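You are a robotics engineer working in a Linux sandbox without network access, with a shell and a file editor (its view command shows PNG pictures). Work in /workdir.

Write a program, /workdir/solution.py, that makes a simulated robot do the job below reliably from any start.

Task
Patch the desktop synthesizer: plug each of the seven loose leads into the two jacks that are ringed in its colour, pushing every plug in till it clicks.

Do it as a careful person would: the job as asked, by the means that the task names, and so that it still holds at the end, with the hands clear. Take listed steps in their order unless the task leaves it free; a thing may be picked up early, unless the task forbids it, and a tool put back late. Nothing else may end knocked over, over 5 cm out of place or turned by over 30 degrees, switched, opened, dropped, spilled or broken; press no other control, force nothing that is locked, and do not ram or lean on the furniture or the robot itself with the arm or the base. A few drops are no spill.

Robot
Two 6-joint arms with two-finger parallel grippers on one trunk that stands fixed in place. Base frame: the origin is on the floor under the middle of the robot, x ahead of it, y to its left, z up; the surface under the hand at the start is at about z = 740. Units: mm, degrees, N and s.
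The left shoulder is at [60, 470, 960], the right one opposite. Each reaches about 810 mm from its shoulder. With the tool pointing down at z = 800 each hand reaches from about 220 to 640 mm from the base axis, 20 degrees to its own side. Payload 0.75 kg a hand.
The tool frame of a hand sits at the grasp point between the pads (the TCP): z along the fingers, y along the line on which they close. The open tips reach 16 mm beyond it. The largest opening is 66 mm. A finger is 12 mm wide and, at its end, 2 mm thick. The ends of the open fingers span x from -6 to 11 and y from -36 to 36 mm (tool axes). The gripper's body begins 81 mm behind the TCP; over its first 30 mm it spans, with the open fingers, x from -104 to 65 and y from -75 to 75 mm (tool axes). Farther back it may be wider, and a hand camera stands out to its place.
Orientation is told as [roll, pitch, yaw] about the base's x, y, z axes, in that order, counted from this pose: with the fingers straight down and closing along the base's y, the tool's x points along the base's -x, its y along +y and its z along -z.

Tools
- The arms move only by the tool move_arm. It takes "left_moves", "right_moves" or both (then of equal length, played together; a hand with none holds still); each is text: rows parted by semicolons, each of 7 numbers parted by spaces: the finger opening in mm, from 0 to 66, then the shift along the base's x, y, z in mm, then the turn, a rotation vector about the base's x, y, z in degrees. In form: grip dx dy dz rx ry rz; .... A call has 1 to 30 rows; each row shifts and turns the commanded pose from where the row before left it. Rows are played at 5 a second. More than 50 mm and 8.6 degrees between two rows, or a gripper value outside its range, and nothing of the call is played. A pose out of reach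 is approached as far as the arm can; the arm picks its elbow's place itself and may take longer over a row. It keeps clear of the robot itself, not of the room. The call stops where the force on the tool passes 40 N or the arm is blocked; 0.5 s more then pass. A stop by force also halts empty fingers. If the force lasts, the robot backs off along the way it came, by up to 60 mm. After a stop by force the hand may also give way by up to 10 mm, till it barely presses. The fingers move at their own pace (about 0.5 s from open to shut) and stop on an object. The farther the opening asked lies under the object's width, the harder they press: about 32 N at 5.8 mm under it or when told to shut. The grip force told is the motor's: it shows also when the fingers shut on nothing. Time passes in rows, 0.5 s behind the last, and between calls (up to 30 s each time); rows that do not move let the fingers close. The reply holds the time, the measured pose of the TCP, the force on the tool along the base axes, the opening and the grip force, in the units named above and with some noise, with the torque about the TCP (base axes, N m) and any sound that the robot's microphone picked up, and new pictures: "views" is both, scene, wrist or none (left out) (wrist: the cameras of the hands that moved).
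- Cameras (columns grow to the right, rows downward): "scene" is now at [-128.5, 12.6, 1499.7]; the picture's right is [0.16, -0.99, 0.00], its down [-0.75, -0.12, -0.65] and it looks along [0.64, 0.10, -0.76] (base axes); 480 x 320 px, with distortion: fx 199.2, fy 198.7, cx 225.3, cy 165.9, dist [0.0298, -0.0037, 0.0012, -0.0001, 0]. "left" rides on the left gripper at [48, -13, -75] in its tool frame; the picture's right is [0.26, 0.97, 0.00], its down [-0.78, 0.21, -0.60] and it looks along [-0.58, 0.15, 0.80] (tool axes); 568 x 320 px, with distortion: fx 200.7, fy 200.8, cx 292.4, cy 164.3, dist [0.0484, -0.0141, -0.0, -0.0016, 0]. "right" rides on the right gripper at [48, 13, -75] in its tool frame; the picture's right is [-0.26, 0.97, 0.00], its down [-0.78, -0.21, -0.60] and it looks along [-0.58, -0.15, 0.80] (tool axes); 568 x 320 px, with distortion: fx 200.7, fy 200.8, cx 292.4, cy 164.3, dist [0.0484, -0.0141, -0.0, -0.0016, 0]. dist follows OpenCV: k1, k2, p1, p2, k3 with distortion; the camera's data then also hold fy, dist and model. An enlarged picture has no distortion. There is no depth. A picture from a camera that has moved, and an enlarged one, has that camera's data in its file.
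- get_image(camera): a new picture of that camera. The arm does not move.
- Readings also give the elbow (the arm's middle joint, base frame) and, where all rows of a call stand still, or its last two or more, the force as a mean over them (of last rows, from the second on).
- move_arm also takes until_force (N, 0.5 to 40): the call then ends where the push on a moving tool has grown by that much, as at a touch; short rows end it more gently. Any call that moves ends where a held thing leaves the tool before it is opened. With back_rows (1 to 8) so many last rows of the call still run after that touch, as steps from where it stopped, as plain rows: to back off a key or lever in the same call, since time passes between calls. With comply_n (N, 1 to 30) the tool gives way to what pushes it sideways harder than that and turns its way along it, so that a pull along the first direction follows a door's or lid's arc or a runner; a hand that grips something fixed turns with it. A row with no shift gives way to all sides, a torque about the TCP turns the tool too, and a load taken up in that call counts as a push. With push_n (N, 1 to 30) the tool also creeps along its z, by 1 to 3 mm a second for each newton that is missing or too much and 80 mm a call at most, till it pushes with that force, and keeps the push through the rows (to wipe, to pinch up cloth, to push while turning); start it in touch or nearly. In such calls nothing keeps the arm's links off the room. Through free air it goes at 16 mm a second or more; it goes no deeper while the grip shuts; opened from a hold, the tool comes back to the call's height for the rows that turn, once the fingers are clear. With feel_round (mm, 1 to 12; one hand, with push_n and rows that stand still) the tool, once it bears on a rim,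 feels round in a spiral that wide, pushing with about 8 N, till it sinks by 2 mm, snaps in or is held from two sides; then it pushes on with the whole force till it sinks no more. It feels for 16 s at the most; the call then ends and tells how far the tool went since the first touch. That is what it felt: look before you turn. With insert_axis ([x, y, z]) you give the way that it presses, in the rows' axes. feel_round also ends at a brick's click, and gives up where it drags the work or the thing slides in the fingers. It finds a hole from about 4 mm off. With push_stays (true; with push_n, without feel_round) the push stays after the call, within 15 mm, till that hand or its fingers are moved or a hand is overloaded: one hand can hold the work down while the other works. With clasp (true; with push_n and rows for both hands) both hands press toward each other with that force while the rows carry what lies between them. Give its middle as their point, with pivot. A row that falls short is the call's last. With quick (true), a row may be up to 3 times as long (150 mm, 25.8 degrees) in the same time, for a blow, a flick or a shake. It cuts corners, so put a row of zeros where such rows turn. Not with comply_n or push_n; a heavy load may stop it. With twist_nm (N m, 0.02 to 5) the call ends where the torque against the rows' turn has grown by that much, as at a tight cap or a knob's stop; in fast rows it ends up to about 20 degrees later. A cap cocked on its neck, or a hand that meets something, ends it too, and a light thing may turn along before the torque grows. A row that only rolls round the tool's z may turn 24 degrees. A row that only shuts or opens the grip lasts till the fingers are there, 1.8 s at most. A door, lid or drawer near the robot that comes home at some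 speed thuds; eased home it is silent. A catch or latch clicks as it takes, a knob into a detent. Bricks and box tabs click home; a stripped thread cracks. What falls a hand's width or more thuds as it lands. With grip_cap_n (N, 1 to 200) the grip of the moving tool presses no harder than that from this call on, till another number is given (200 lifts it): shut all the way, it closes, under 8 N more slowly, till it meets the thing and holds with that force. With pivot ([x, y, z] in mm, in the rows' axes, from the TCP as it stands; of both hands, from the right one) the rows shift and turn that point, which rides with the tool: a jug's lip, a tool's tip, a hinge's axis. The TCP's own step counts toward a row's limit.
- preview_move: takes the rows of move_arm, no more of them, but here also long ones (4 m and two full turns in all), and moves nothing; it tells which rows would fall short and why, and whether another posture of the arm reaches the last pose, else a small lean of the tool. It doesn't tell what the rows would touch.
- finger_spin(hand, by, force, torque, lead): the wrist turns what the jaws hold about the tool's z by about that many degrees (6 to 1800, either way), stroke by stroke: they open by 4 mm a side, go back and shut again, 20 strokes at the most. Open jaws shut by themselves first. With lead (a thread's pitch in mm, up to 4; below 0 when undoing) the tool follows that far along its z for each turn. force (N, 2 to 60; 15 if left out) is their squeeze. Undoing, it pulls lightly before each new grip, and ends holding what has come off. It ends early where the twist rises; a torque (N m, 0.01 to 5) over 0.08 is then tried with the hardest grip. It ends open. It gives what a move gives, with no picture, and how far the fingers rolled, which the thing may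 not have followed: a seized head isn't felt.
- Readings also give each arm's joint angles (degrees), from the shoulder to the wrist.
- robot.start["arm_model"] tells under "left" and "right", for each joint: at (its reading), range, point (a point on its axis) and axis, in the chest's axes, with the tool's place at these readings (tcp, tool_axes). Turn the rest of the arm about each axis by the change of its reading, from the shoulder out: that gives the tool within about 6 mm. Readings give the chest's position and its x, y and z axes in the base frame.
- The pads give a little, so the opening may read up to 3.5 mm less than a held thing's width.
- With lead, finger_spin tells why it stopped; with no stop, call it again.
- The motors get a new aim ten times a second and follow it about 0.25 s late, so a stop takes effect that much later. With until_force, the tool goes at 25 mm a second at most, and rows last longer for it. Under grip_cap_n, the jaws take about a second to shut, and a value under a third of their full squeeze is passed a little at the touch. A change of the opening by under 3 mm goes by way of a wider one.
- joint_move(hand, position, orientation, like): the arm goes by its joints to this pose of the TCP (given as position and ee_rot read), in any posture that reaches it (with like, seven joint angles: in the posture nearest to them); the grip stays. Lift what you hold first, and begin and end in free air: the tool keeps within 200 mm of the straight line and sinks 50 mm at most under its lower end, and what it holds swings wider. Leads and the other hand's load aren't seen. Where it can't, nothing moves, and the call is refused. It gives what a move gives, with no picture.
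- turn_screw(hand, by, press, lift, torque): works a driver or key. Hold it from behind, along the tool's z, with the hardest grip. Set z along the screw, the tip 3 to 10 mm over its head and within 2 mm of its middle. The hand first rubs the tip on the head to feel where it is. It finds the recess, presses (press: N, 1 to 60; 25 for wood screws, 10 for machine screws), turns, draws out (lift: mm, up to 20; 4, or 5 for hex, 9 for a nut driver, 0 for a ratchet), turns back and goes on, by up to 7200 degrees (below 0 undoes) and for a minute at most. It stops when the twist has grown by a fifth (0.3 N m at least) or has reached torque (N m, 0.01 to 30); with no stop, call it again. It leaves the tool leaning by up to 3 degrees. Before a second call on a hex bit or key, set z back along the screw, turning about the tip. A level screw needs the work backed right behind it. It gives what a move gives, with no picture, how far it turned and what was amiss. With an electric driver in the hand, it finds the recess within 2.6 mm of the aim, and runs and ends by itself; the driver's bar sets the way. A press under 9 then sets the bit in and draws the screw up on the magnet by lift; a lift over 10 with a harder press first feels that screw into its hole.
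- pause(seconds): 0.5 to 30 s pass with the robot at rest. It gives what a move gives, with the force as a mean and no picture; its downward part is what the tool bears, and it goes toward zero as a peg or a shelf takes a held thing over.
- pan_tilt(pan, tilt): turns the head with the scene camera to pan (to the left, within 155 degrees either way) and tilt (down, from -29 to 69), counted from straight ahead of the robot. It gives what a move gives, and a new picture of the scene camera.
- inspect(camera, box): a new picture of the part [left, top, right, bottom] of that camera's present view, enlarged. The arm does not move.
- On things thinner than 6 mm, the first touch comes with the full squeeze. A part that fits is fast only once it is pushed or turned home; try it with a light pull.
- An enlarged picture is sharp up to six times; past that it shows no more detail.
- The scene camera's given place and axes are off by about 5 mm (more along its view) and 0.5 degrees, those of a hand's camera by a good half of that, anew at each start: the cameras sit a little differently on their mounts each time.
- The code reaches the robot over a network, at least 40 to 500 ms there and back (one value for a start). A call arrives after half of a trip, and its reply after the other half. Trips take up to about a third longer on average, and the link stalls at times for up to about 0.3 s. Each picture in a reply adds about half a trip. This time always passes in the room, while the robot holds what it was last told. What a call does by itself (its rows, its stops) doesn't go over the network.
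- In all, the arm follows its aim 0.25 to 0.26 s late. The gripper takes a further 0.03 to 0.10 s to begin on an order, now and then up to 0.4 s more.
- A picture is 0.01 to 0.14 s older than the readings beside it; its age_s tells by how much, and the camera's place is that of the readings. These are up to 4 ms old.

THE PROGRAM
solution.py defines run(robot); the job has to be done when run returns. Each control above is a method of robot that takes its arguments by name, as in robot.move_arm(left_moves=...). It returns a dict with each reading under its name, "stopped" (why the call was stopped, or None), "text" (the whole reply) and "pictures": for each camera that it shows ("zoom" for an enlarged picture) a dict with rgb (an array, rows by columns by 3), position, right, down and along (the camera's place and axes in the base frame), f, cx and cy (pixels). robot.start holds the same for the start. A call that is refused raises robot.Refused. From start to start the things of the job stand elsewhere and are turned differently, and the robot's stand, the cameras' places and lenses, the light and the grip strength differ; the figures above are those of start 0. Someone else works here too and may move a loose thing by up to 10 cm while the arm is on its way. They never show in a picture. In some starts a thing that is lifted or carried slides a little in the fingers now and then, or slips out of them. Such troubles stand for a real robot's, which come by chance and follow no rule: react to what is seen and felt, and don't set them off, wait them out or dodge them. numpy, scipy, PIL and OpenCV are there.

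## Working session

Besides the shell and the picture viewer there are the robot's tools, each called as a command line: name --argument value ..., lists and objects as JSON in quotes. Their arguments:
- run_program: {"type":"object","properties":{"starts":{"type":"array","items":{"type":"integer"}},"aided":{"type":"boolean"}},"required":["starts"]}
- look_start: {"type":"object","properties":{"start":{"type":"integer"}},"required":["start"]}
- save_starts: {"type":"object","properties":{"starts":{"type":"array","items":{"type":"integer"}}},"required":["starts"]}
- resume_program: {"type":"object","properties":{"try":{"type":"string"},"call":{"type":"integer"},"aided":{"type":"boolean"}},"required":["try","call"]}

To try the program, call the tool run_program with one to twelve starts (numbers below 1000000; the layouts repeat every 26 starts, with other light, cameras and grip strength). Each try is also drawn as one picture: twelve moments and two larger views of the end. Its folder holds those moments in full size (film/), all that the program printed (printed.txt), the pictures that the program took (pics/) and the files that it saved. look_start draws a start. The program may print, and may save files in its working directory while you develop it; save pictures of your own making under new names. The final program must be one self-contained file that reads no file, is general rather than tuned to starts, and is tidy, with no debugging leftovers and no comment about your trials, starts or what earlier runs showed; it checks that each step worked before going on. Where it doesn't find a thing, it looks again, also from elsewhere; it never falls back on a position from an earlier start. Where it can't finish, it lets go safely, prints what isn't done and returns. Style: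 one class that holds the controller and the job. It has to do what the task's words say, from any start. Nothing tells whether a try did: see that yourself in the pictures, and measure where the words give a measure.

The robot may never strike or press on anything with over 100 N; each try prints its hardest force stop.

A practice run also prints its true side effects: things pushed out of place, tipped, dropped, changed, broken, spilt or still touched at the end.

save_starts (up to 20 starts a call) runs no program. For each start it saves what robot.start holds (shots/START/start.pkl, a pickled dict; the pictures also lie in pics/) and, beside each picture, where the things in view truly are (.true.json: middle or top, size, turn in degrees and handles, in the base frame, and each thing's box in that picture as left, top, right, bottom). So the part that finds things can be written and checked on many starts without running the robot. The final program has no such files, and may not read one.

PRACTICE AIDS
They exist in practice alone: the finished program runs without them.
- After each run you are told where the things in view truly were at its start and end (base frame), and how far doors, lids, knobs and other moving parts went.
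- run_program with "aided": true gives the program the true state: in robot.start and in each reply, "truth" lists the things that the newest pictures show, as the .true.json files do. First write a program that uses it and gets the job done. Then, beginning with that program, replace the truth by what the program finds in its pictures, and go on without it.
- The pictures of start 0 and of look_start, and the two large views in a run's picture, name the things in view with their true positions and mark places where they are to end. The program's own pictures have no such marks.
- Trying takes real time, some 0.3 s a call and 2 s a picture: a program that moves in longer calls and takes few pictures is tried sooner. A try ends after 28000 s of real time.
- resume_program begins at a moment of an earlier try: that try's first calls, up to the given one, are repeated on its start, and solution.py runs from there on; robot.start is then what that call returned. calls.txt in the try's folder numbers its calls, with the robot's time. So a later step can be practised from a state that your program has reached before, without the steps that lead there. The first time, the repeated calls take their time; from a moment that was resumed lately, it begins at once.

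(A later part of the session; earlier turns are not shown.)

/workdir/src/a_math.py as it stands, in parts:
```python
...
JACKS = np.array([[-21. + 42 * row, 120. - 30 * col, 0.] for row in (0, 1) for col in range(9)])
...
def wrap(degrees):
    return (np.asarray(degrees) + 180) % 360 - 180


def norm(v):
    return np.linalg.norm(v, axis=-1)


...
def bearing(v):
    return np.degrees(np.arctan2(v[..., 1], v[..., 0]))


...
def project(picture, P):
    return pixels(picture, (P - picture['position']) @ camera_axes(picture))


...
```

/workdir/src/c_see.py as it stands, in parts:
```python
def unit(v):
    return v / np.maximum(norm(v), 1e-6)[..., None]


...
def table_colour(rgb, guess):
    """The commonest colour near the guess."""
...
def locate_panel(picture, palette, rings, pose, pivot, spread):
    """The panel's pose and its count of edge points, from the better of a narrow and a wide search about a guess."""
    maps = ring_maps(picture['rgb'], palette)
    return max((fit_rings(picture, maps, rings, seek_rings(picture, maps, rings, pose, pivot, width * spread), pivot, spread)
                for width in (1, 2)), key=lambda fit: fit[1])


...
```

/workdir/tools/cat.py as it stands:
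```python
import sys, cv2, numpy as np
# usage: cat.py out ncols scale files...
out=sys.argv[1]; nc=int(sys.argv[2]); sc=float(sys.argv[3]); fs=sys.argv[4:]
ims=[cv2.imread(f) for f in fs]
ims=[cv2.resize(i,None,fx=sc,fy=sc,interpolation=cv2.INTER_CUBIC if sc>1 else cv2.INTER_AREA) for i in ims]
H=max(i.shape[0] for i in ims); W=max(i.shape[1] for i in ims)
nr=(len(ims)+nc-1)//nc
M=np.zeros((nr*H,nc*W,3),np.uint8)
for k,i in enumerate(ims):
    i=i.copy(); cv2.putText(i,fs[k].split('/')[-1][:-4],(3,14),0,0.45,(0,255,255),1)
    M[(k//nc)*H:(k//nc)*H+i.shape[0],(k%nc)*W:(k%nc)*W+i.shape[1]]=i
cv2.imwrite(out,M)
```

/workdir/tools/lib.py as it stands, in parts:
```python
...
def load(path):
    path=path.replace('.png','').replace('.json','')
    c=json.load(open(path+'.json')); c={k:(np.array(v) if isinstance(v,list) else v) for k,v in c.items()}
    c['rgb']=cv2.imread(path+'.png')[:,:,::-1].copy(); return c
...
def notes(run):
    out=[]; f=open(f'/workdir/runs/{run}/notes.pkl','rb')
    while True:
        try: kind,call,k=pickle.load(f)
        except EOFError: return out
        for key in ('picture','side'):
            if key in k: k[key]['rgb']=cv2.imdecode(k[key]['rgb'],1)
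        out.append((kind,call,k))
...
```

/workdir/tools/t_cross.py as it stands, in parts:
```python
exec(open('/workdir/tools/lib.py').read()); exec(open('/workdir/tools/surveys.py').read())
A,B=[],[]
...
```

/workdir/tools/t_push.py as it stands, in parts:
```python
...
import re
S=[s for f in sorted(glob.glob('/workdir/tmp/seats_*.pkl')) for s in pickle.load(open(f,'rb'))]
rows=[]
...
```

View /workdir/tmp/a.png

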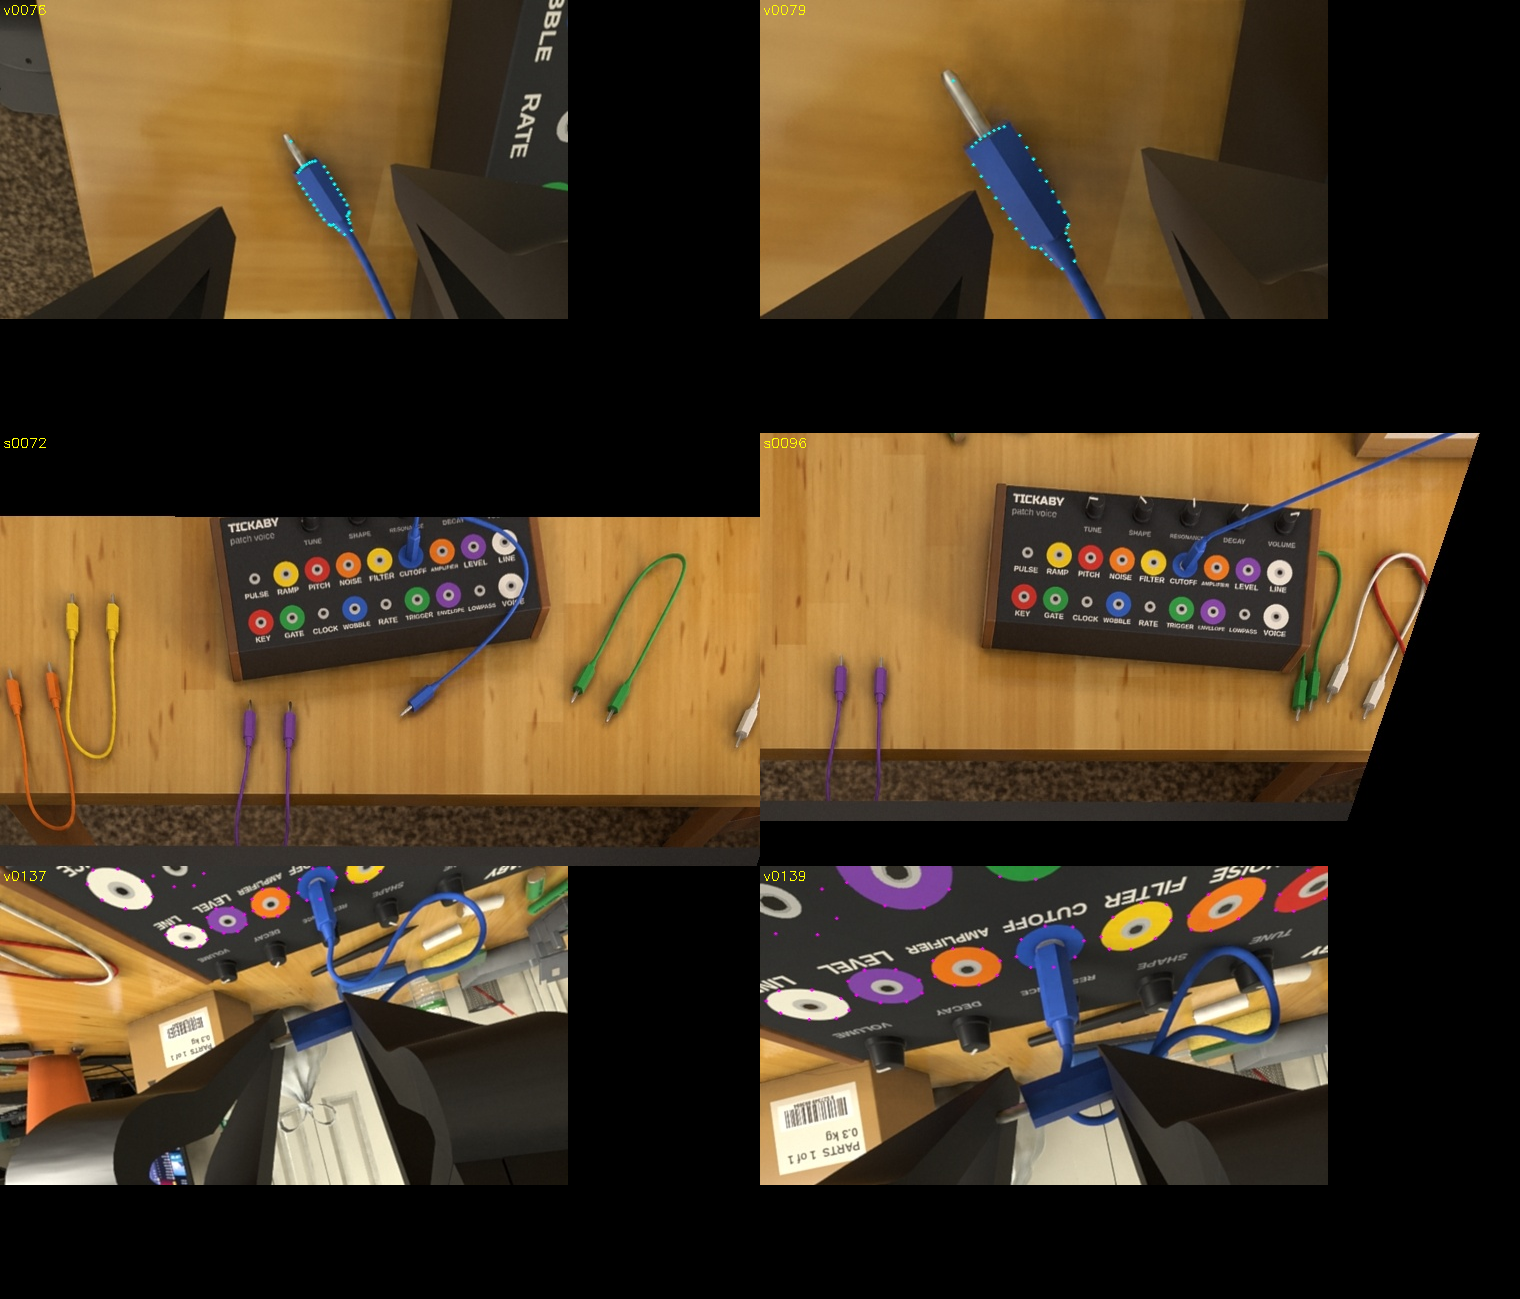

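```bash
cd /workdir; cat > tools/t_exact.py <<'EOF'
import re,glob,numpy as np
rows=[]
for f in sorted(glob.glob('/workdir/runs/04[14]_*/out.txt')):
    L=open(f).read().split('\n')
    for i,l in enumerate(L):
        m=re.search(r'exact \[(.*?)\] pitch (\S+) count (\S+)',l)
        if not m: continue
        d=np.array(m[1].split(),float); ag=float(re.search(r'agree (\S+)',L[i-1])[1]); p0=float(re.search(r'pitch (\S+)',L[i-1])[1])
        nxt=next((x for x in L[i:i+14] if ' gap ' in x and 'TEXT' not in x),'')
        held=next((x for x in L[i:i+22] if ' held [' in x),'')
        rows.append((np.linalg.norm(d),f.split('/')[-2],l[:4],d,float(m[2]),p0,int(m[3]),ag,nxt[8:].strip(),held[8:70]))
rows.sort(key=lambda r:-r[0])
print(len(rows), np.percentile([r[0] for r in rows],[50,80,90,95,98]), np.percentile([r[6] for r in rows],[2,5,10,25,50]), np.percentile([abs(r[4]) for r in rows],[50,90,95,98]))
for r in rows[:24]: print(f'{r[0]:.1f}',*r[1:])
print('pitch')
for r in sorted(rows,key=lambda r:-abs(r[4]))[:14]: print(f'{r[0]:.1f}',*r[1:])
EOF
python3 tools/t_exact.py; grep -n "def match_plug" -A32 src/c_see.py
```

```text
644 [ 4.25675917  6.84995857  8.44138614 10.17266529 11.10546427] [49. 55. 61. 68. 77.] [ 5.025  13.445  17.622  21.0014]
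13.3 044_start156  636 [-0.  -1.  13.3] 25.23 -10.3 38 0.48 gap 9.2 held [ 0.8  0.  -4.5] pitch 4.06 count 59 needed 36 angle 45.9
13.3 041_start156  474 [-1.6 -0.8 13.2] 38.13 -2.94 38 0.46 gap 10.5 held [-1.8 -0.1  0.6] pitch 14.08 count 65 needed 36 angle 35.
12.2 044_start164  845 [  5.7   1.4 -10.7] 6.38 -0.73 54 0.71 gap 10.3 held [ 2.7 -0.  -1.7] pitch 4.44 count 68 needed 36 angle 45.5
12.0 041_start158  620 [ 6.8 -1.2 -9.8] 5.18 1.49 67 0.68 gap 9.4 held [ 1.2 -0.1  0. ] pitch 3.78 count 64 needed 36 angle 46.2
12.0 044_start152  135 [-4.9  1.7 10.8] 8.99 0.69 63 0.71 gap 10.4 held [ 0.1 -0.   1.1] pitch 9.06 count 66 needed 36 angle 40.9
11.6 044_start165  438 [10.4  0.2 -5.1] 17.03 42.19 49 0.73 gap 10.2 held [ 7.1 -0.1 -0.2] pitch 5.34 count 77 needed 36 angle 44.6
11.6 044_start156  415 [-4.2  1.3 10.7] 16.14 5.67 60 0.84 gap 9.5 held [ 2.7 -0.   2. ] pitch 18.91 count 63 needed 36 angle 30.
11.5 044_start152  410 [-1.7 -0.6 11.4] 13.17 -13.24 65 0.46 gap 10.4 held [-0.2 -0.   1.1] pitch 11.94 count 60 needed 36 angle 37.
11.4 044_start161  441 [-1.2 -1.7 11.2] 7.08 -19.12 69 0.57 gap 10.6 held [-0.8  0.1 -0.5] pitch 5.21 count 58 needed 36 angle 44.7
11.3 044_start166  499 [-6.9  1.3 -8.8] -10.81 -16.7 77 0.82 gap 10.5 held [-1.  -0.2  1.1] pitch 8.28 count 64 needed 36 angle 41.6
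11.2 041_start158  507 [-7.   0.4 -8.7] -5.4 -13.88 73 0.83 gap 10.4 held [ 2.2  0.1 -1.1] pitch 2.64 count 63 needed 36 angle 47.3
11.1 044_start166  448 [-7.   1.1 -8.6] -12.53 -17.83 72 0.81 gap 10.5 held [ 0.9 -0.1  0.5] pitch 2.9 count 60 needed 36 angle 47.09
11.1 041_start161  377 [-6.7  1.2 -8.8] -9.07 -16.08 77 0.82 gap 10.6 held [-0.   0.1 -0. ] pitch 7.61 count 60 needed 36 angle 42.3
11.1 044_start154  329 [ 6.9 -1.3 -8.6] 3.05 24.33 86 0.93 gap 9.4 held [ 4.6 -1.  -1.8] pitch 2.94 count 58 needed 36 angle 47.0
11.0 041_start159  409 [-6.9  0.5 -8.6] -9.81 -17.19 66 0.83 gap 10.6 held [-5.7 -0.1 -0.3] pitch 3.91 count 57 needed 36 angle 46.1
11.0 044_start161  426 [-6.7  1.  -8.7] -9.85 -16.56 74 0.8 gap 10.6 held [-0.8  0.1 -0.5] pitch 5.21 count 58 needed 36 angle 44.7
11.0 044_start165  377 [-6.7  1.  -8.7] -9.43 -17.21 72 0.82 gap 10.5 held [ 0.6 -0.2  2.2] pitch 10.39 count 65 needed 36 angle 39.
10.8 044_start156  363 [-4.2  2.4  9.7] 9.61 1.71 74 0.61 gap 9.5 held [ 1.2 -0.3  0.6] pitch 5.52 count 59 needed 36 angle 44.4
10.6 041_start153  466 [-6.3  1.1 -8.5] -11.05 -17.43 78 0.82 gap 10.4 held [-5.7 -0.3  0.3] pitch -0.94 count 53 needed 36 angle 50.
10.6 044_start154  183 [-6.3 -1.7 -8.4] -4.07 -15.45 58 0.77 gap 10.3 held [ 2.9 -0.1 -0.7] pitch 5.78 count 74 needed 36 angle 44.2
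10.6 041_start160  532 [-5.9  1.4 -8.7] -4.21 -14.16 72 0.84 gap 10.6 held [ 0.6 -0.3  0.2] pitch 6.09 count 60 needed 36 angle 43.9
10.6 044_start170  116 [-2.1  2.7 10. ] 7.47 -11.77 74 0.51 gap 10.4 held [-1.2  0.1 -0.8] pitch 7.42 count 58 needed 36 angle 42.5
10.5 044_start164  884 [ 7.2 -2.4 -7.3] 5.91 17.92 81 0.84 gap 10.6 
10.5 041_start156  237 [-3.5  2.1  9.7] 13.08 -0.55 66 0.79 gap 10.8 held [3.3 0.1 2.2] pitch 11.91 count 72 needed 36 angle 38.01 
pitch
5.2 041_start163  356 [ 2.9 -0.8  4.3] 43.46 4.97 35 0.37 gap 0.0 
5.9 041_start160  239 [ 5.3 -0.2 -2.5] 41.91 -5.38 24 0.42  
5.3 044_start156  257 [-3.7  1.3  3.5] 39.0 35.86 37 0.84 gap 9.5 held [-0.5  0.6 -3.9] pitch 0.38 count 46 needed 36 angle 49.7
13.3 041_start156  474 [-1.6 -0.8 13.2] 38.13 -2.94 38 0.46 gap 10.5 held [-1.8 -0.1  0.6] pitch 14.08 count 65 needed 36 angle 35.
10.1 044_start154  132 [-6.8 -0.1 -7.5] 37.87 -18.39 55 0.79 gap 10.1 held [ 1.8 -0.3  2.8] pitch 10.71 count 65 needed 36 angle 39.
2.7 044_start167  431 [-1.  -0.8  2.4] 34.21 39.01 41 0.71 gap 10.8 held [-5.3  0.  -0.5] pitch 7.65 count 51 needed 36 angle 42.3
1.9 041_start155  166 [-0.9 -0.5 -1.6] 31.6 4.84 73 0.92 gap 10.1 held [-0.1 -0.  -0.3] pitch 3.82 count 64 needed 36 angle 51.1
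10.1 044_start164  736 [-5.8  0.7 -8.2] 31.39 -14.47 62 0.82 gap 10.6 held [ 1.9  0.1 -0.2] pitch 3.33 count 65 needed 36 angle 46.6
13.3 044_start156  636 [-0.  -1.  13.3] 25.23 -10.3 38 0.48 gap 9.2 held [ 0.8  0.  -4.5] pitch 4.06 count 59 needed 36 angle 45.9
10.2 041_start152  152 [-4.8  0.1 -9. ] 25.14 -11.47 79 0.84 gap 9.2 held [ 0.8  0.  -0.3] pitch 9.5 count 62 needed 36 angle 40.46
2.2 044_start156  242 [-0.8 -0.9 -1.9] 24.62 14.38 86 0.93 gap 9.5 held [-0.5  0.6 -3.9] pitch 0.38 count 46 needed 36 angle 49.7
0.7 044_start156  302 [-0.4 -0.1 -0.6] 23.14 13.6 83 0.94 gap 9.5 held [-0.2 -0.   3. ] pitch 19.48 count 64 needed 36 angle 30.
0.7 044_start177  172 [-0.6 -0.   0.4] 22.3 23.54 91 0.94 gap 8.3 held [-1.4  0.1 -1.7] pitch 0.78 count 59 needed 36 angle 54.2
3.3 044_start156  354 [-0.9 -0.5 -3.1] 20.79 2.18 84 0.92 gap 10.5 held [ 1.2 -0.3  0.6] pitch 5.52 count 59 needed 36 angle 44.4
191:def match_plug(picture, pale, shown, axes, middle, pitch):
192-    """The best gauging of a plug whose roll is unknown and whose pitch is known only to so many degrees."""
193-    return max((gauge_plug(picture, pale, shown, axes @ turn(1, tilt) @ turn(0, roll), middle, (3, 2, 4, pitch, 3, 20))
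194-                for roll in range(-20, 40, 10) for tilt in (0, pitch, 2 * pitch)), key=lambda fit: fit[0])
195-
196-
197-def finger_mask(picture, fingers):
198-    """One where a picture is not covered by these fingers (sets of corners)."""
199-    shown = np.ones(picture['rgb'].shape[:2], np.float32)
200-    for corners in fingers:
201-        hull = cv2.convexHull(np.round(project(picture, corners)).astype(np.int32))
202-        cv2.fillConvexPoly(shown, hull, 0)
203-        cv2.polylines(shown, [hull], True, 0, int(2 * picture['f'] / norm(corners[0] - picture['position'])) + 1)
204-    return shown
205-
206-
207-def find_grid(pictures):
208-    """The pose of the field of jacks, as bright discs on a dark panel."""
209-    step, pad = 2., 70
210-    P = plan_grid(WORKSPACE[0], WORKSPACE[1], step, TABLE + PANEL_HEIGHT)
211-    radius = np.hypot(*np.mgrid[-9:10, -9:10]) * step
212-    inner, outer = radius < RING - 1, (radius > RING + 1) & (radius < RING + 5)
213-    discs = cv2.filter2D(np.log(plan_view(pictures, P).max(2) + 20), -1, inner / inner.sum() - outer / outer.sum())
214-    rows, columns = discs.shape
215-    discs = np.pad(np.clip(discs, -1, 0.5), pad)
216-    best = (-np.inf, None)
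217-    for yaw in np.arange(-45, 45.1, 1.5):
218-        offsets = np.round(JACKS @ turn(2, yaw).T / step).astype(int) + pad
219-        score = sum(discs[i:i + rows, j:j + columns] for i, j, _ in offsets)
220-        if score.max() > best[0]:
221-            best = (score.max(), (turn(2, yaw), P[np.unravel_index(score.argmax(), score.shape)]))
222-    return best[1]
223-
```

```bash
cd /workdir; grep -B4 "rings do not" runs/044_start164/out.txt | cut -c1-170 | head -24; for r in 154 168; do grep -B75 "has not clicked" runs/044_start$r/out.txt | grep -v "miss \[\|push\|panel" | cut -c1-150 | tail -22; done; grep -B5 "held back" runs/044_start1{56,68}/out.txt | cut -c1-200; grep -B7 "lead: " runs/044_start173/out.txt | cut -c1-150
```

```text
 392    gap 9.2
 393    held [-2.1  0.2  2. ] pitch 8.33 count 61 needed 36 angle 41.66 slip 2.19 
 394     miss [-2.5 -0.8 -1.5] [ 43.4  -1.6 146.5 -83.8  24.8 115.9] [-4.7, -3.0, 2.4]
 395    panel right [-0.4 10.2  1.8] [-3.7 -0.1  3.9] count 0
purple lead: the rings do not show clearly
--
 445    gap 10.6
 446    held [-3.1 -0.1  1.4] pitch 7.2 count 63 needed 36 angle 42.79 slip 3.15 
 447     miss [-0.8 -0.3  0. ] [   2.7   -1.3  145.7   84.2   25.8 -116. ] [2.1, -0.3, 3.8]
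 448    panel right [-18.5  -0.4 -10.8] [-4.6 -1.   4.4] count 0
purple lead: the rings do not show clearly
--
1541   seen blue []
1541  PLAN 18.54 right None [ 40. 180.   0.   0.] jack None via (304,-147)@93 [ 40. 180.   0.   0.] HANG | None
1543     miss [-1.8 -0.2  0.5] [   3.8   17.6  120.1   65.3   56.5 -127. ] [-6.9, -1.4, 3.0]
1544    panel right [ -4.8  -5.4 -10.1] [-4.3 -1.6  4.6] count 32
blue lead: the rings do not show clearly
--
1590   seen blue []
1590  PLAN 20.43 right None [ 40. 180.   0.   0.] jack None via (304,-147)@93 [ 40. 180.   0.   0.] HANG | None
1592     miss [-0.1  0.3 -1.6] [   3.8   18.2  119.8   65.6   56.4 -127.4] [-7.0, -1.9, 2.3]
1593    panel right [-3.9 -7.4 -9.2] [-3.4 -1.6  5.8] count 0
blue lead: the rings do not show clearly
--
 758    MISS slide -2.34 at [-2.8 -2.3  0.1] next [0.3 1.2 0. ]
 762    tip [-10.    1.6   6.4] slant 0.37
 762    held [ 0.7 -0.1 -2.8] pitch 2.29 count 46 needed 57 angle 54.97 slip 0.63 
 768    tip [-0.  -0.6 -0.2] slant 1.19
 768    MISS slide -0.52 at [-0.6 -0.6  0. ] next [1.3 2.4 0. ]
 772    tip [-8.8  2.8  5.3] slant 0.3
 772    held [ 0.7 -0.1 -3.4] pitch 2.45 count 48 needed 57 angle 54.81 slip 0.78 
 778    tip [-0.1  1.4 -0.6] slant 0.71
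 778    MISS slide -1.45 at [-1.4  1.5  0. ] next [1.3 0.9 0. ]
 782    tip [-8.9  2.6  5.7] slant 0.27
 782    held [ 0.8 -0.4 -5. ] pitch 3.2 count 44 needed 50 angle 54.06 slip 0.83 
 788    tip [ 2.  -0.8 -0.1] slant 1.17
 788    MISS slide -0.25 at [ 1.7 -0.9  0. ] next [0.8 2.4 0. ]
 792    tip [-7.6  2.1  6.2] slant 0.48
 792    held [ 0.7 -0.6 -4.5] pitch 1.58 count 44 needed 51 angle 55.67 slip 0.23 
 798    tip [ 1.1  1.6 -0. ] slant 0.92
 798    MISS slide -0.14 at [1.1 1.6 0. ] next [-0.2 -0.2  0. ]
 802    tip [-8.1  3.3  5.9] slant 0.21
 802    held [-0.9  0.   0.9] pitch -0.79 count 39 needed 47 angle 58.03 slip 0.72 
 808    tip [-0.1 -2.2 -0.1] slant 0.92
 808    MISS slide -0.08 at [-0.3 -2.2  0. ] next [0.3 1.4 0. ]
green lead: the plug has not clicked in
 666    MISS slide 1.32 at [0.6 0.6 0.1] next [-1.1 -1.5  0. ]
 670    tip [-5.6 -2.1  7.3] slant 0.63
 670    held [ 0.6 -0.6  2.1] pitch -9.25 count 47 needed 43 angle 54.97 slip 1.84 
 676    tip [-3.3 -0.6  0.4] slant 2.09
 676    MISS slide 0.65 at [-2.8 -0.4  0.1] next [-0.6 -2.1  0. ]
 680    tip [-4.6 -1.1  8.2] slant 0.78
 680    held [ 0.3 -0.6  2.9] pitch 2.63 count 37 needed 39 angle 43.06 slip 1.1 
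 686    tip [-2.3 -1.1  0. ] slant 2.15
 686    MISS slide 0.0 at [-2.4 -0.7  0. ] next [-0.7  0.8  0. ]
 690    tip [-5.1 -2.4  6.7] slant 0.79
 690    held [ 0.2 -0.7  2.7] pitch -6.95 count 44 needed 41 angle 52.65 slip 1.59 
 696    tip [-2.5  1.5  0.1] slant 1.95
 696    MISS slide 0.2 at [-2.1  1.8  0. ] next [-0.2 -2.7  0. ]
 700    tip [-5.3 -0.8  7. ] slant 0.91
 700    held [ 0.3 -0.6  2.6] pitch -8.62 count 41 needed 50 angle 54.33 slip 1.69 
 706    tip [-0.4 -2.  -0.2] slant 2.44
 706    MISS slide -0.32 at [-0.9 -1.8 -0. ] next [-0.2  1.3  0. ]
 710    tip [-5.1 -2.4  7.8] slant 0.64
 710    held [ 0.9 -0.6  2.7] pitch -2.92 count 40 needed 42 angle 48.6 slip 2.01 
 716    tip [-1.9  2.6  0. ] slant 2.33
 716    MISS slide 0.1 at [-1.4  2.8  0. ] next [ 1.3 -2.8  0. ]
green lead: the plug has not clicked in
runs/044_start156/out.txt-  33    spot [352.6 -61.1 737.5] 71.57 pitch 4.65 agree 0.83 mount [-0.6 -1.1 -0.8]
runs/044_start156/out.txt-  33    exact [ 1.6  0.  -5.6] pitch 6.38 count 51
runs/044_start156/out.txt-  33    offset [ 12.3  -5.2 -13.4]
runs/044_start156/out.txt-  34     miss [-2.7  8.3 17.2] [ 51.7  38.4  95.5  14.4  32.9 139.8] [-6.8, -5.0, 29.4]
runs/044_start156/out.txt-  34 TEXT time: 32.7 | left_position: [358.9, 469.7, 1033.8] | left_ee_rot: [-0.1, -8.8, 0.0] | left_ft_force: [2.0, -0.2, 0.5] | left_wrist_torque: [-0.01, 0.05, 0.04] | lef
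runs/044_start156/out.txt:blue lead: the hand is held back
--
runs/044_start168/out.txt- 537    exact [0.5 0.6 0.7] pitch 7.76 count 60
runs/044_start168/out.txt- 537    offset [ 1.4 16.8 -6.1]
runs/044_start168/out.txt- 538    STOP stopped in row 4 (left hand): the force on the tool passed its limit at 40 N (the readings
runs/044_start168/out.txt- 538     miss [ 2.9  6.9 12.4] [-58.5  36.3  99.3  12.5  57.3  33.4] [0.4, -0.8, 0.9]
runs/044_start168/out.txt- 538 TEXT time: 805.6 | left_position: [296.8, 153.5, 760.3] | left_ee_rot: [-0.1, 16.1, -99.8] | left_ft_force: [0.4, -0.8, 0.9] | left_wrist_torque: [0.06, 0.04, 0.02] | le
runs/044_start168/out.txt:red lead: the hand is held back
 321     miss [0.2 1.  5.2] [-37.   37.1  96.5   0.2  46.6  59.6] [-3.2, 4.1, 15.3]
 323     miss [-0.7 -5.4  1.7] [-50.1  54.7  70.2  28.3  84.6  37. ] [-5.6, 4.7, 5.6]
 324    spot [414.1 213.8 749.4] 94.85 pitch 30.58 agree 0.71 mount [-0.6  1.3 -2.2]
 324    exact [-3.7  0.5  2.6] pitch 14.53 count 50
 325     miss [1.3 0.9 0.1] [-47.7  57.4  62.9  23.6  93.2  31.9] [-7.4, 8.3, 2.4]
 326     miss [ 1.3 -1.5  6. ] [-47.7  57.4  63.   23.5  92.7  31.7] [-2.2, 0.3, 12.8]
 327    gap 0.0
yellow lead: the fingers do not hold the plug
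--
 610     miss [ 0.4  0.4 -1.5] [ 48.4  32.1 100.3 -18.8  52.  112.5] [-4.3, -6.0, 1.7]
 611     miss [-0.4 -0.4 -2.6] [ 48.5  35.6 100.7 -20.   48.6 114.2] [2.2, -0.1, 2.7]
 612     miss [ 0.4 -0.1  1. ] [ 48.5  35.7 100.8 -20.3  48.  114.5] [-1.0, -1.2, 8.5]
 613     miss [1.5 0.7 5.8] [ 48.4  35.9 100.4 -20.3  48.2 114.5] [-6.7, -7.3, 14.5]
 615     miss [ 0.2  0.1 -2.2] [23.5 42.9 97.4 45.3 60.9 45.4] [-7.4, -2.3, 3.5]
 616    spot [ 377.8 -193.9  745.5] 128.78 pitch 4.09 agree 0.18 mount [ 1.6  2.4 -1.1]
 616    exact [-2.5 -2.4  5.2] pitch 6.1 count 20
green lead: the plug does not show clearly
```

```bash
cd /workdir; cat > tools/t_seat5.py <<'EOF'
exec(open('/workdir/tools/lib.py').read())
S=[s for f in sorted(glob.glob('/workdir/tmp/seats_*.pkl')) for s in pickle.load(open(f,'rb'))]
want=[('156',12),('177',10),('177',12),('167',11),('152',6),('154',10),('156',6),('166',8),('165',12),('168',15),('170',14),('164',15)]
tiles=[]
for r,j in want:
    k=[k for k in S if k['run'][-3:]==r and k['jack']==j][-1]
    pic=k['picture']; c=k['fit'][1]+JACKS[j]@k['fit'][0].T
    u,v=project(pic,c[None])[0].astype(int)
    im=cv2.copyMakeBorder(pic['rgb'],200,200,200,200,0)[v+200-110:v+200+170,u+200-170:u+200+170][::-1,::-1,::-1].copy()
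    cv2.putText(im,f"{r}:{j} {k['name']}",(3,14),0,0.5,(0,255,255),1); tiles.append(im)
cv2.imwrite('/workdir/tmp/a.png',np.vstack([np.hstack(tiles[i:i+4]) for i in range(0,12,4)]))
EOF
python3 tools/t_seat5.py; cd runs/044_start164; python3 ../../tools/cat.py /workdir/tmp/b.png 3 0.8 v0395.jpg v0448.jpg v1544.jpg ../044_start154/v0762.jpg ../044_start154/v0782.jpg ../044_start168/v0670.jpg
```

```text
(no output)
```

View /workdir/tmp/a.png

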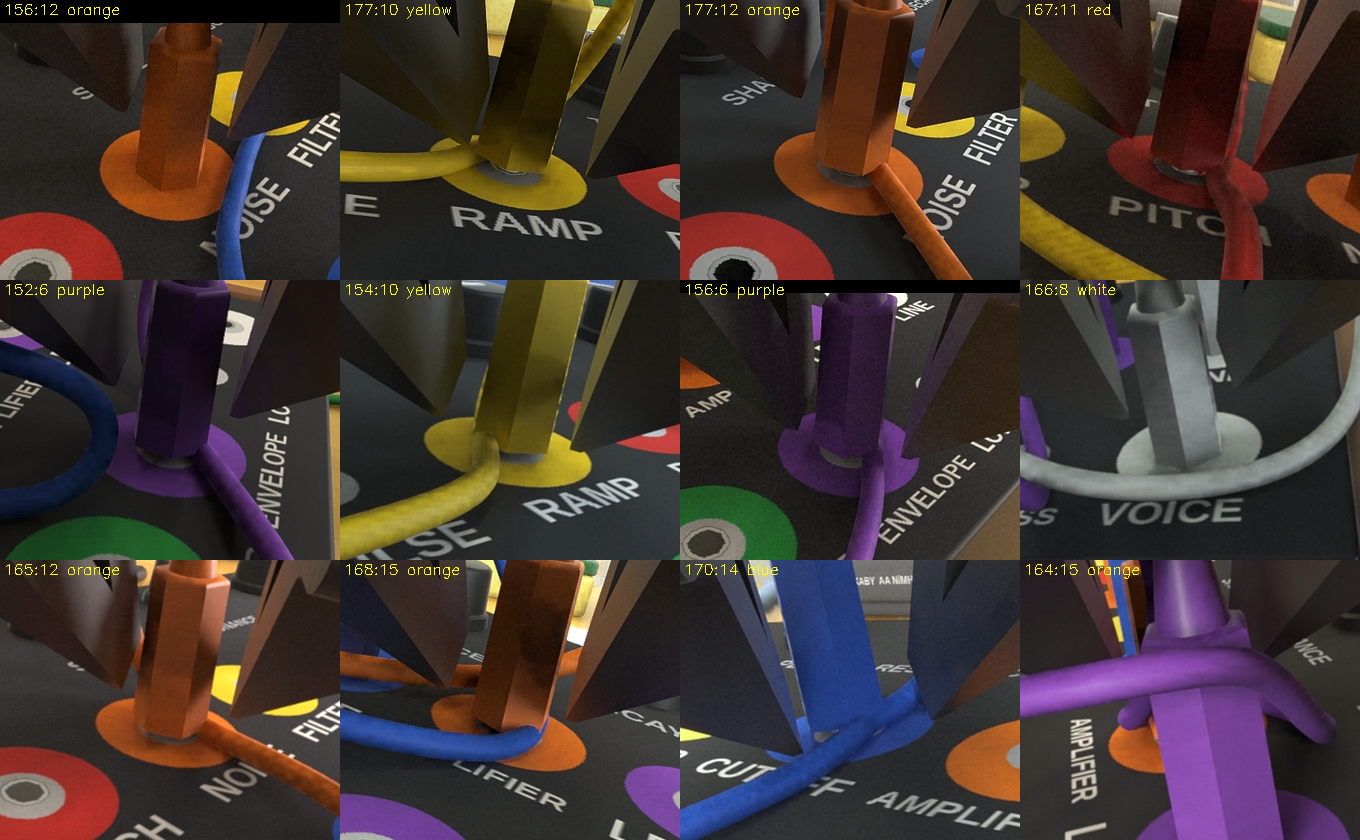

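View /workdir/tmp/b.png

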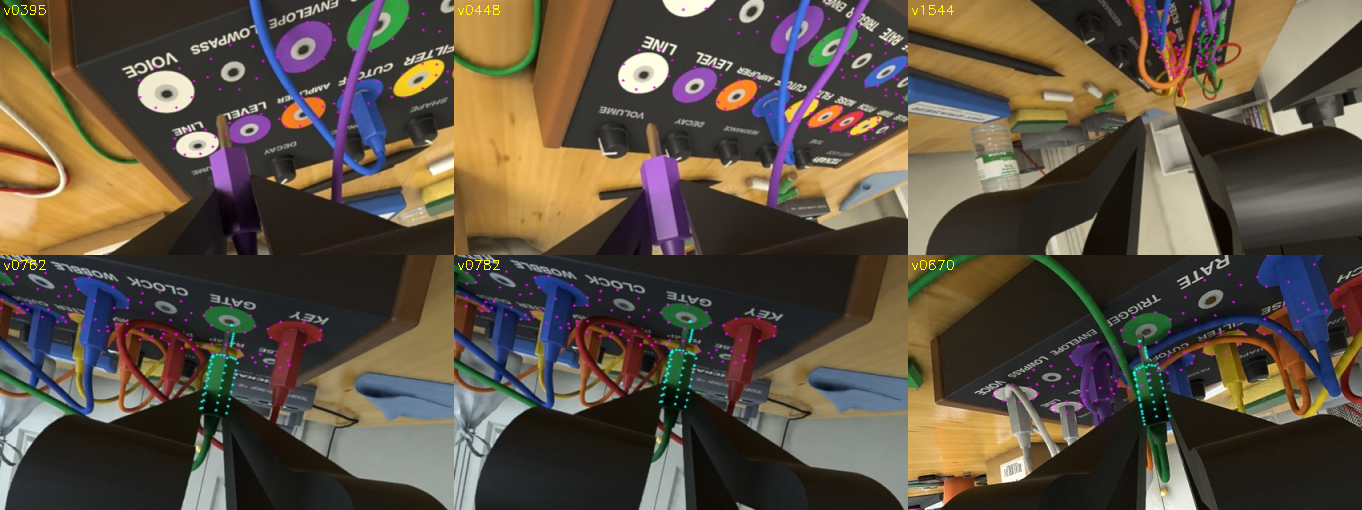

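```bash
cd /workdir; cat > tools/t_own.py <<'EOF'
exec(open('/workdir/tools/lib.py').read())
import re
S=[s for f in sorted(glob.glob('/workdir/tmp/seats_*.pkl')) for s in pickle.load(open(f,'rb'))]
own={('177',10),('177',12),('167',11),('152',6),('154',10),('156',6),('165',12),('170',14)}
rows=[]
for k in S:
    L=[l for l in open(f"/workdir/runs/{k['run']}/out.txt") if l[:4].strip().isdigit() and int(l[:4])<k['call']]
    az=next(l for l in L[::-1] if 'azimuth' in l); a=float(az.split()[2]); ob=float(az.split()[4])
    i=max(n for n,l in enumerate(L) if 'PLAN' in l); plan=L[i]
    st=eval(re.search(r'seated=(.*)',next(l for l in L[i::-1] if ' == ' in l))[1])
    mate=[j for j,r in k['rings'].items() if r==k['name'] and j!=k['jack']][0]
    A,o=k['panel']; jk=o+JACKS[k['jack']]@A.T
    R=k['pose'][1]; handside=bearing(-R[:,2])
    if mate in st: m=o+JACKS[mate]@A.T; kind='2nd'
    else:
        kind='1st'; laid=[l for l in L[i:] if 'LAID' in l]
        if laid: m=np.array(re.search(r'\[(.*?)\]',laid[-1])[1].split(),float)
        else:
            seen=next(l for l in L[i::-1] if 'seen' in l)
            P=[np.array(x.split(','),float) for x in re.findall(r'array\(\[(.*?)\]\)',seen)][:2]
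            p=np.array(re.search(r'\((\S+),(\S+)\)@',plan).groups(),float)
            m=max(P,key=lambda q:norm(q[:2]-p))
    via=re.search(r'via \((\S+),(\S+)\)@(\S+)',plan) or re.search(r'\((\S+),(\S+)\)@(\S+)',plan)
    src=np.array(via.groups(),float)
    gl=np.array(re.search(r'glide \[(.*?)\]',az)[1].split(),float)
    rows.append(((k['run'][-3:],k['jack']) in own,k['run'][-3:],k['jack'],kind,k['hand'][0],int(a),int(wrap(bearing(m-jk)-handside)),int(norm((m-jk)[:2])),int(wrap(bearing(src-jk)-handside)),int(wrap(src[2]-handside-180)),int(wrap(bearing(gl)-handside))))
print('own run jack kind hand az mateangle dist srcangle turn glide')
for r in rows:
    if r[0]: print(*r)
for kind in ('1st','2nd'):
    X=np.array([r[5:] for r in rows if r[3]==kind])
    for c,n in ((0,'az'),(1,'mate'),(3,'src'),(4,'turn')): print(kind,n,np.histogram(abs(X[:,c]),[0,15,30,45,60,90,120,181])[0])
EOF
python3 tools/t_own.py
```

```text
own run jack kind hand az mateangle dist srcangle turn glide
True 152 6 1st l -90 24 206 137 1 0
True 154 10 1st l -55 -44 189 -40 67 0
True 156 6 1st l -65 3 201 112 -23 -18
True 165 12 1st l -65 27 172 123 -19 3
True 167 11 2nd l -15 -33 73 33 -68 0
True 170 14 1st r 50 -94 199 -103 30 -1
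True 177 12 1st l -75 9 222 97 -30 -6
True 177 10 1st l -25 -89 194 -82 37 6
1st az [12 23  7 10 35  1  0]
1st mate [26 18  9  7 14 14  0]
1st src [10 12  8 13 20 19  6]
1st turn [ 4 15 12  9 25 11 12]
2nd az [14 37 13  5 12  2  0]
2nd mate [ 0  0  6 13 12 31 21]
2nd src [ 7  9 21 17 14 13  2]
2nd turn [ 1  3  6  5 18 28 22]
```

```bash
cd /workdir; cat > tools/t_p.py <<'EOF'
exec(open('/workdir/tools/lib.py').read())
N=[(c,k) for kind,c,k in notes('044_start164') if kind=='panel']
base=N[0][1]['palette']
for c,k in N:
    if c in (395,448,509,1544,1593) or c<45:
        pivot=k['panel'][1]+JACKS[k['jack']]@k['panel'][0].T
        out=[]
        for pal,sp in ((k['palette'],k['spread']),(base,k['spread']),(k['palette'],(20.,4.))):
            pose,n=locate_panel(k['picture'],pal,k['rings'],k['panel'],pivot,np.repeat(sp,3))
            out.append(((pose[1]+JACKS[k['jack']]@pose[0].T-pivot).round(1),n))
        print(c,k['spread'],(k['palette']['white']).round(),out)
EOF
python3 tools/t_p.py; grep -n "def locate_panel" -B42 -A32 src/c_see.py; grep -n "def table_colour" -A10 src/c_see.py; sed -n '/^ 386/,/^ 395/p' runs/044_start164/out.txt | cut -c1-140; grep -h "panel [lr]" runs/04[14]_*/out.txt | awk '{print $NF}' | sort -n | head -40 | tr '\n' ' '
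```

```text
38 (12.0, 3.0) [195. 184. 174.] [(array([ 1.9, 16.2,  5. ]), 505), (array([ 1.9, 16.2,  5. ]), 505), (array([ 1.9, 16.2,  5. ]), 505)]
41 (3.0, 1.0) [195. 184. 174.] [(array([-1.7,  1.1, -0.3]), 335), (array([-1.7,  1.1, -0.3]), 335), (array([-1.7,  1.1, -0.3]), 334)]
395 (12.0, 3.0) [ 86.  88. 110.] [(array([-0.5,  9.8,  1.9]), 0), (array([ 0.8, 11.1,  2.4]), 309), (array([ 0.6, 10.2,  1.8]), 0)]
448 (12.0, 3.0) [ 86.  86. 105.] [(array([-19. ,  -1.2,  -9.7]), 0), (array([-15.7,  -0.3, -11.7]), 380), (array([-18.5,  -0.4, -10.5]), 0)]
1544 (12.0, 3.0) [183. 171. 145.] [(array([ -5. ,  -5.1, -10.2]), 31), (array([ -4.9,  -4.7, -10.4]), 33), (array([ -4.5,  -2.2, -12.9]), 33)]
1593 (12.0, 3.0) [183. 171. 145.] [(array([ -4.4,  -5.6, -10.1]), 0), (array([ -3.8,  -5.5, -10.9]), 0), (array([ -4.1,  -5.5, -10.7]), 0)]
259-
260-    return nudged(pose, climb(score, spread, (2500, 2000) + (600,) * 7), pivot)
261-
262-
263-def ring_edges(picture, maps, rings, pose, reach):
264-    """Where the rings' outer edges show: their jacks, outward directions and pixels."""
265-    value, outward = picture['rgb'].max(2).astype(np.float32), circle(1, 48)
266-    radii, found = RING + np.linspace(-reach - 0.8, reach + 0.8, 41), []
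267-    for jack, name in rings.items():
268-        uv = project(picture, (JACKS[jack] + outward[:, None] * radii[:, None]) @ pose[0].T + pose[1])
269-        inside, dark = sample(maps[name], uv), sample(maps['dark'], uv)
270-        fall = cv2.GaussianBlur(-np.diff(sample(value, uv)), (7, 1), 1.5)
271-        for k in np.flatnonzero(in_view(picture, uv).all(1)):
272-            m = fall[k, 4:-4].argmax() + 4
273-            if min(inside[k, :m].max(), dark[k, m + 1:].max()) > 0.7 and fall[k, m] > 0:
274-                weight = np.clip(fall[k, m - 4:m + 5] - 0.4 * fall[k, m], 0, None)
275-                at = m + 0.5 + weight @ np.arange(-4, 5) / weight.sum()
276-                found.append([*JACKS[jack], *outward[k], *(np.interp(at, np.arange(41), side) for side in uv[k].T)])
277-    return np.split(np.array(found).reshape(-1, 8), [3, 6], 1)
278-
279-
280-def fit_rings(picture, maps, rings, pose, pivot, spread):
281-    """The exact pose of the panel from its rings' edges, and how many edge points agree with it."""
282-    limit = np.r_[4 * spread, 2]
283-    for reach in (2.5, 1.2):
284-        centres, outward, seen = ring_edges(picture, maps, rings, pose, reach)
285-        if len(seen) < 25:
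286-            return pose, 0
287-        ahead, behind = (project(picture, (centres + RING * outward + side * np.cross(UP, outward)) @ pose[0].T + pose[1])
288-                         for side in (0.1, -0.1))
289-        normals = unit(ahead - behind)[:, ::-1] * [1, -1]
290-
291-        def residuals(x):
292-            R, t = nudged(pose, x[:6], pivot)
293-            off = project(picture, (centres + (RING + x[6]) * outward) @ R.T + t) - seen
294-            return np.r_[(off * normals).sum(1), 0.5 * x[:6] / spread, 2 * x[6]]
295-
296-        fit = least_squares(residuals, np.zeros(7), bounds=(-limit, limit), loss='cauchy', f_scale=0.7, max_nfev=20)
297-        pose = nudged(pose, fit.x[:6], pivot)
298-    return pose, int((abs(fit.fun[:-7]) < 1).sum())
299-
300-
301:def locate_panel(picture, palette, rings, pose, pivot, spread):
302-    """The panel's pose and its count of edge points, from the better of a narrow and a wide search about a guess."""
303-    maps = ring_maps(picture['rgb'], palette)
304-    return max((fit_rings(picture, maps, rings, seek_rings(picture, maps, rings, pose, pivot, width * spread), pivot, spread)
305-                for width in (1, 2)), key=lambda fit: fit[1])
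306-
307-
308-def hole_shows(pictures, centre):
309-    """Whether a jack shows empty: a black hole in a grey nut."""
310-    hole = np.percentile(plan_view(pictures, plan_grid(centre - 1.5, centre + 1.6, 0.5, centre[2])).max(2), 15)
311-    _, saturation, value = hsv(np.median(plan_view(pictures, centre + circle(3.4, 16)[None]), (0, 1)))
312-    return hole < 0.3 * value and saturation < 0.4
313-
314-
315-def sight_finger(picture, corners):
316-    """The direction in which a dark fingertip's upper corner truly shows, or None if it does not stand out."""
317-    half = int(0.07 * picture['f'])
318-    outline = project(picture, corners)
319-    corner = np.round(outline[2])
320-    drawn = np.zeros((2 * half + 1,) * 2, np.uint8)
321-    cv2.fillConvexPoly(drawn, cv2.convexHull(np.round((outline - corner + half) * 16).astype(np.int32)), 255, cv2.LINE_AA, 4)
322-    window = cv2.getRectSubPix(picture['rgb'].max(2).astype(np.float32), (4 * half + 1,) * 2, tuple(corner))
323-    low, high = np.percentile(window, (8, 70))
324-    dark = ramp((window - low) / max(high - low, 1), 0.7, 0.3).astype(np.float32)
325-    likeness = cv2.matchTemplate(dark, drawn.astype(np.float32), cv2.TM_CCOEFF_NORMED)
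326-    if likeness.max() < 0.97:
327-        return None
328-    weight = np.clip(likeness - likeness.max() + 0.02, 0, None)
329-    u, v = outline[2] + (np.indices(weight.shape)[::-1] * weight).sum((1, 2)) / weight.sum() - half
330-    return camera_axes(picture) @ unit(np.array([u - picture['cx'], v - picture['cy'], picture['f']]))
13:def table_colour(rgb, guess):
14-    """The commonest colour near the guess."""
15-    flat = rgb.reshape(-1, 3)[::7].astype(float)
16-    for tolerance in (8, 5, 4):
17-        near = flat[(unit(flat) @ unit(guess) > np.cos(np.radians(tolerance))) & (norm(flat) > 0.4 * norm(guess))]
18-        if len(near) > len(flat) / 20:
19-            guess = np.median(near, 0)
20-    return guess
21-
22-
23-def hue_window(hue, own, others):
 386    STOP stopped in row 2 (right hand): the force on the tool passed its limit at 53 N (the reading
 388     miss [ 1.5  4.  -0.5] [ 40.2  30.7 127.3 -33.4  56.7 -18.8] [-0.5, -0.7, 8.9]
 389    spot [ 296.8 -409.3  744. ] -95.52 pitch -4.54 agree 0.95 mount [-0.8  0.8  3.8]
 389    exact [-2.  -1.3  7.1] pitch 9.46 count 81
 390     miss [-1.4 -0.9 -2.8] [ 40.2  29.9 126.8 -32.6  58.3 -19.7] [-1.4, -0.7, -5.8]
 391     miss [-3.  -1.8 -2. ] [ 39.9  31.2 126.7 -33.   57.7 -19.2] [-5.5, -3.0, 6.8]
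 392    gap 9.2
 393    held [-2.1  0.2  2. ] pitch 8.33 count 61 needed 36 angle 41.66 slip 2.19 
 394     miss [-2.5 -0.8 -1.5] [ 43.4  -1.6 146.5 -83.8  24.8 115.9] [-4.7, -3.0, 2.4]
 395    panel right [-0.4 10.2  1.8] [-3.7 -0.1  3.9] count 0
0 0 0 0 0 0 0 29 32 64 99 111 113 113 114 114 116 117 120 120 126 127 127 128 129 131 132 133 134 136 137 137 138 138 140 141 141 141 142 142 
```

```bash
cd /workdir; cat > tools/t_cast.py <<'EOF'
exec(open('/workdir/tools/lib.py').read())
import os
rows=[]
for run in sorted(os.path.basename(r) for r in glob.glob('/workdir/runs/044_*')+glob.glob('/workdir/runs/041_*')):
    first={}
    for kind,c,k in notes(run):
        if kind!='spot': continue
        t0=first.setdefault(k['hand'],k['palette']['table'])
        a=table_colour(k['picture']['rgb'],k['palette']['table']); b=table_colour(k['picture']['rgb'],t0)
        ang=lambda t: float(np.degrees(np.arccos(min(unit(t)@unit(t0),1))))
        rows.append((round(ang(a),1),round(float(norm(a)/norm(t0)),2),round(ang(b),1),round(float(norm(b)/norm(t0)),2),run[2:3]+run[-3:],c))
X=np.array([r[:4] for r in rows])
print(len(X)); print(np.percentile(X,[0,0.5,2,10,50,90,98,99.5,100],axis=0))
for r in sorted(rows,reverse=True)[:10]: print(r)
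print()
for r in sorted(rows,key=lambda r:r[1])[:10]: print(r)
EOF
python3 tools/t_cast.py
```

```text
1075
[[0.   0.36 0.   0.58]
 [0.   0.62 0.   0.68]
 [0.1  0.72 0.1  0.73]
 [0.3  0.8  0.3  0.81]
 [0.9  0.92 0.9  0.92]
 [2.4  1.05 2.4  1.05]
 [3.7  1.14 3.6  1.14]
 [5.13 1.18 4.36 1.18]
 [6.7  1.26 5.3  1.26]]
(6.7, 0.39, 1.4, 0.8, '4164', 389)
(6.3, 0.36, 1.4, 0.76, '4164', 440)
(6.0, 0.38, 0.9, 0.74, '4164', 443)
(5.6, 0.73, 4.7, 0.75, '4166', 697)
(5.3, 1.0, 5.3, 1.0, '4156', 684)
(5.2, 0.88, 5.2, 0.88, '1153', 33)
(5.0, 1.04, 5.0, 1.04, '4156', 731)
(4.7, 1.13, 4.7, 1.13, '1153', 474)
(4.4, 1.08, 4.4, 1.08, '1153', 288)
(4.3, 0.99, 4.2, 0.99, '4156', 455)

(6.3, 0.36, 1.4, 0.76, '4164', 440)
(6.0, 0.38, 0.9, 0.74, '4164', 443)
(6.7, 0.39, 1.4, 0.8, '4164', 389)
(0.7, 0.57, 0.5, 0.58, '1153', 614)
(3.2, 0.6, 3.2, 0.6, '4164', 79)
(2.2, 0.62, 2.2, 0.62, '1156', 585)
(1.9, 0.63, 1.9, 0.63, '4156', 799)
(2.5, 0.66, 2.5, 0.66, '4164', 699)
(0.8, 0.67, 0.8, 0.67, '4173', 348)
(1.0, 0.69, 1.0, 0.69, '1157', 174)
```

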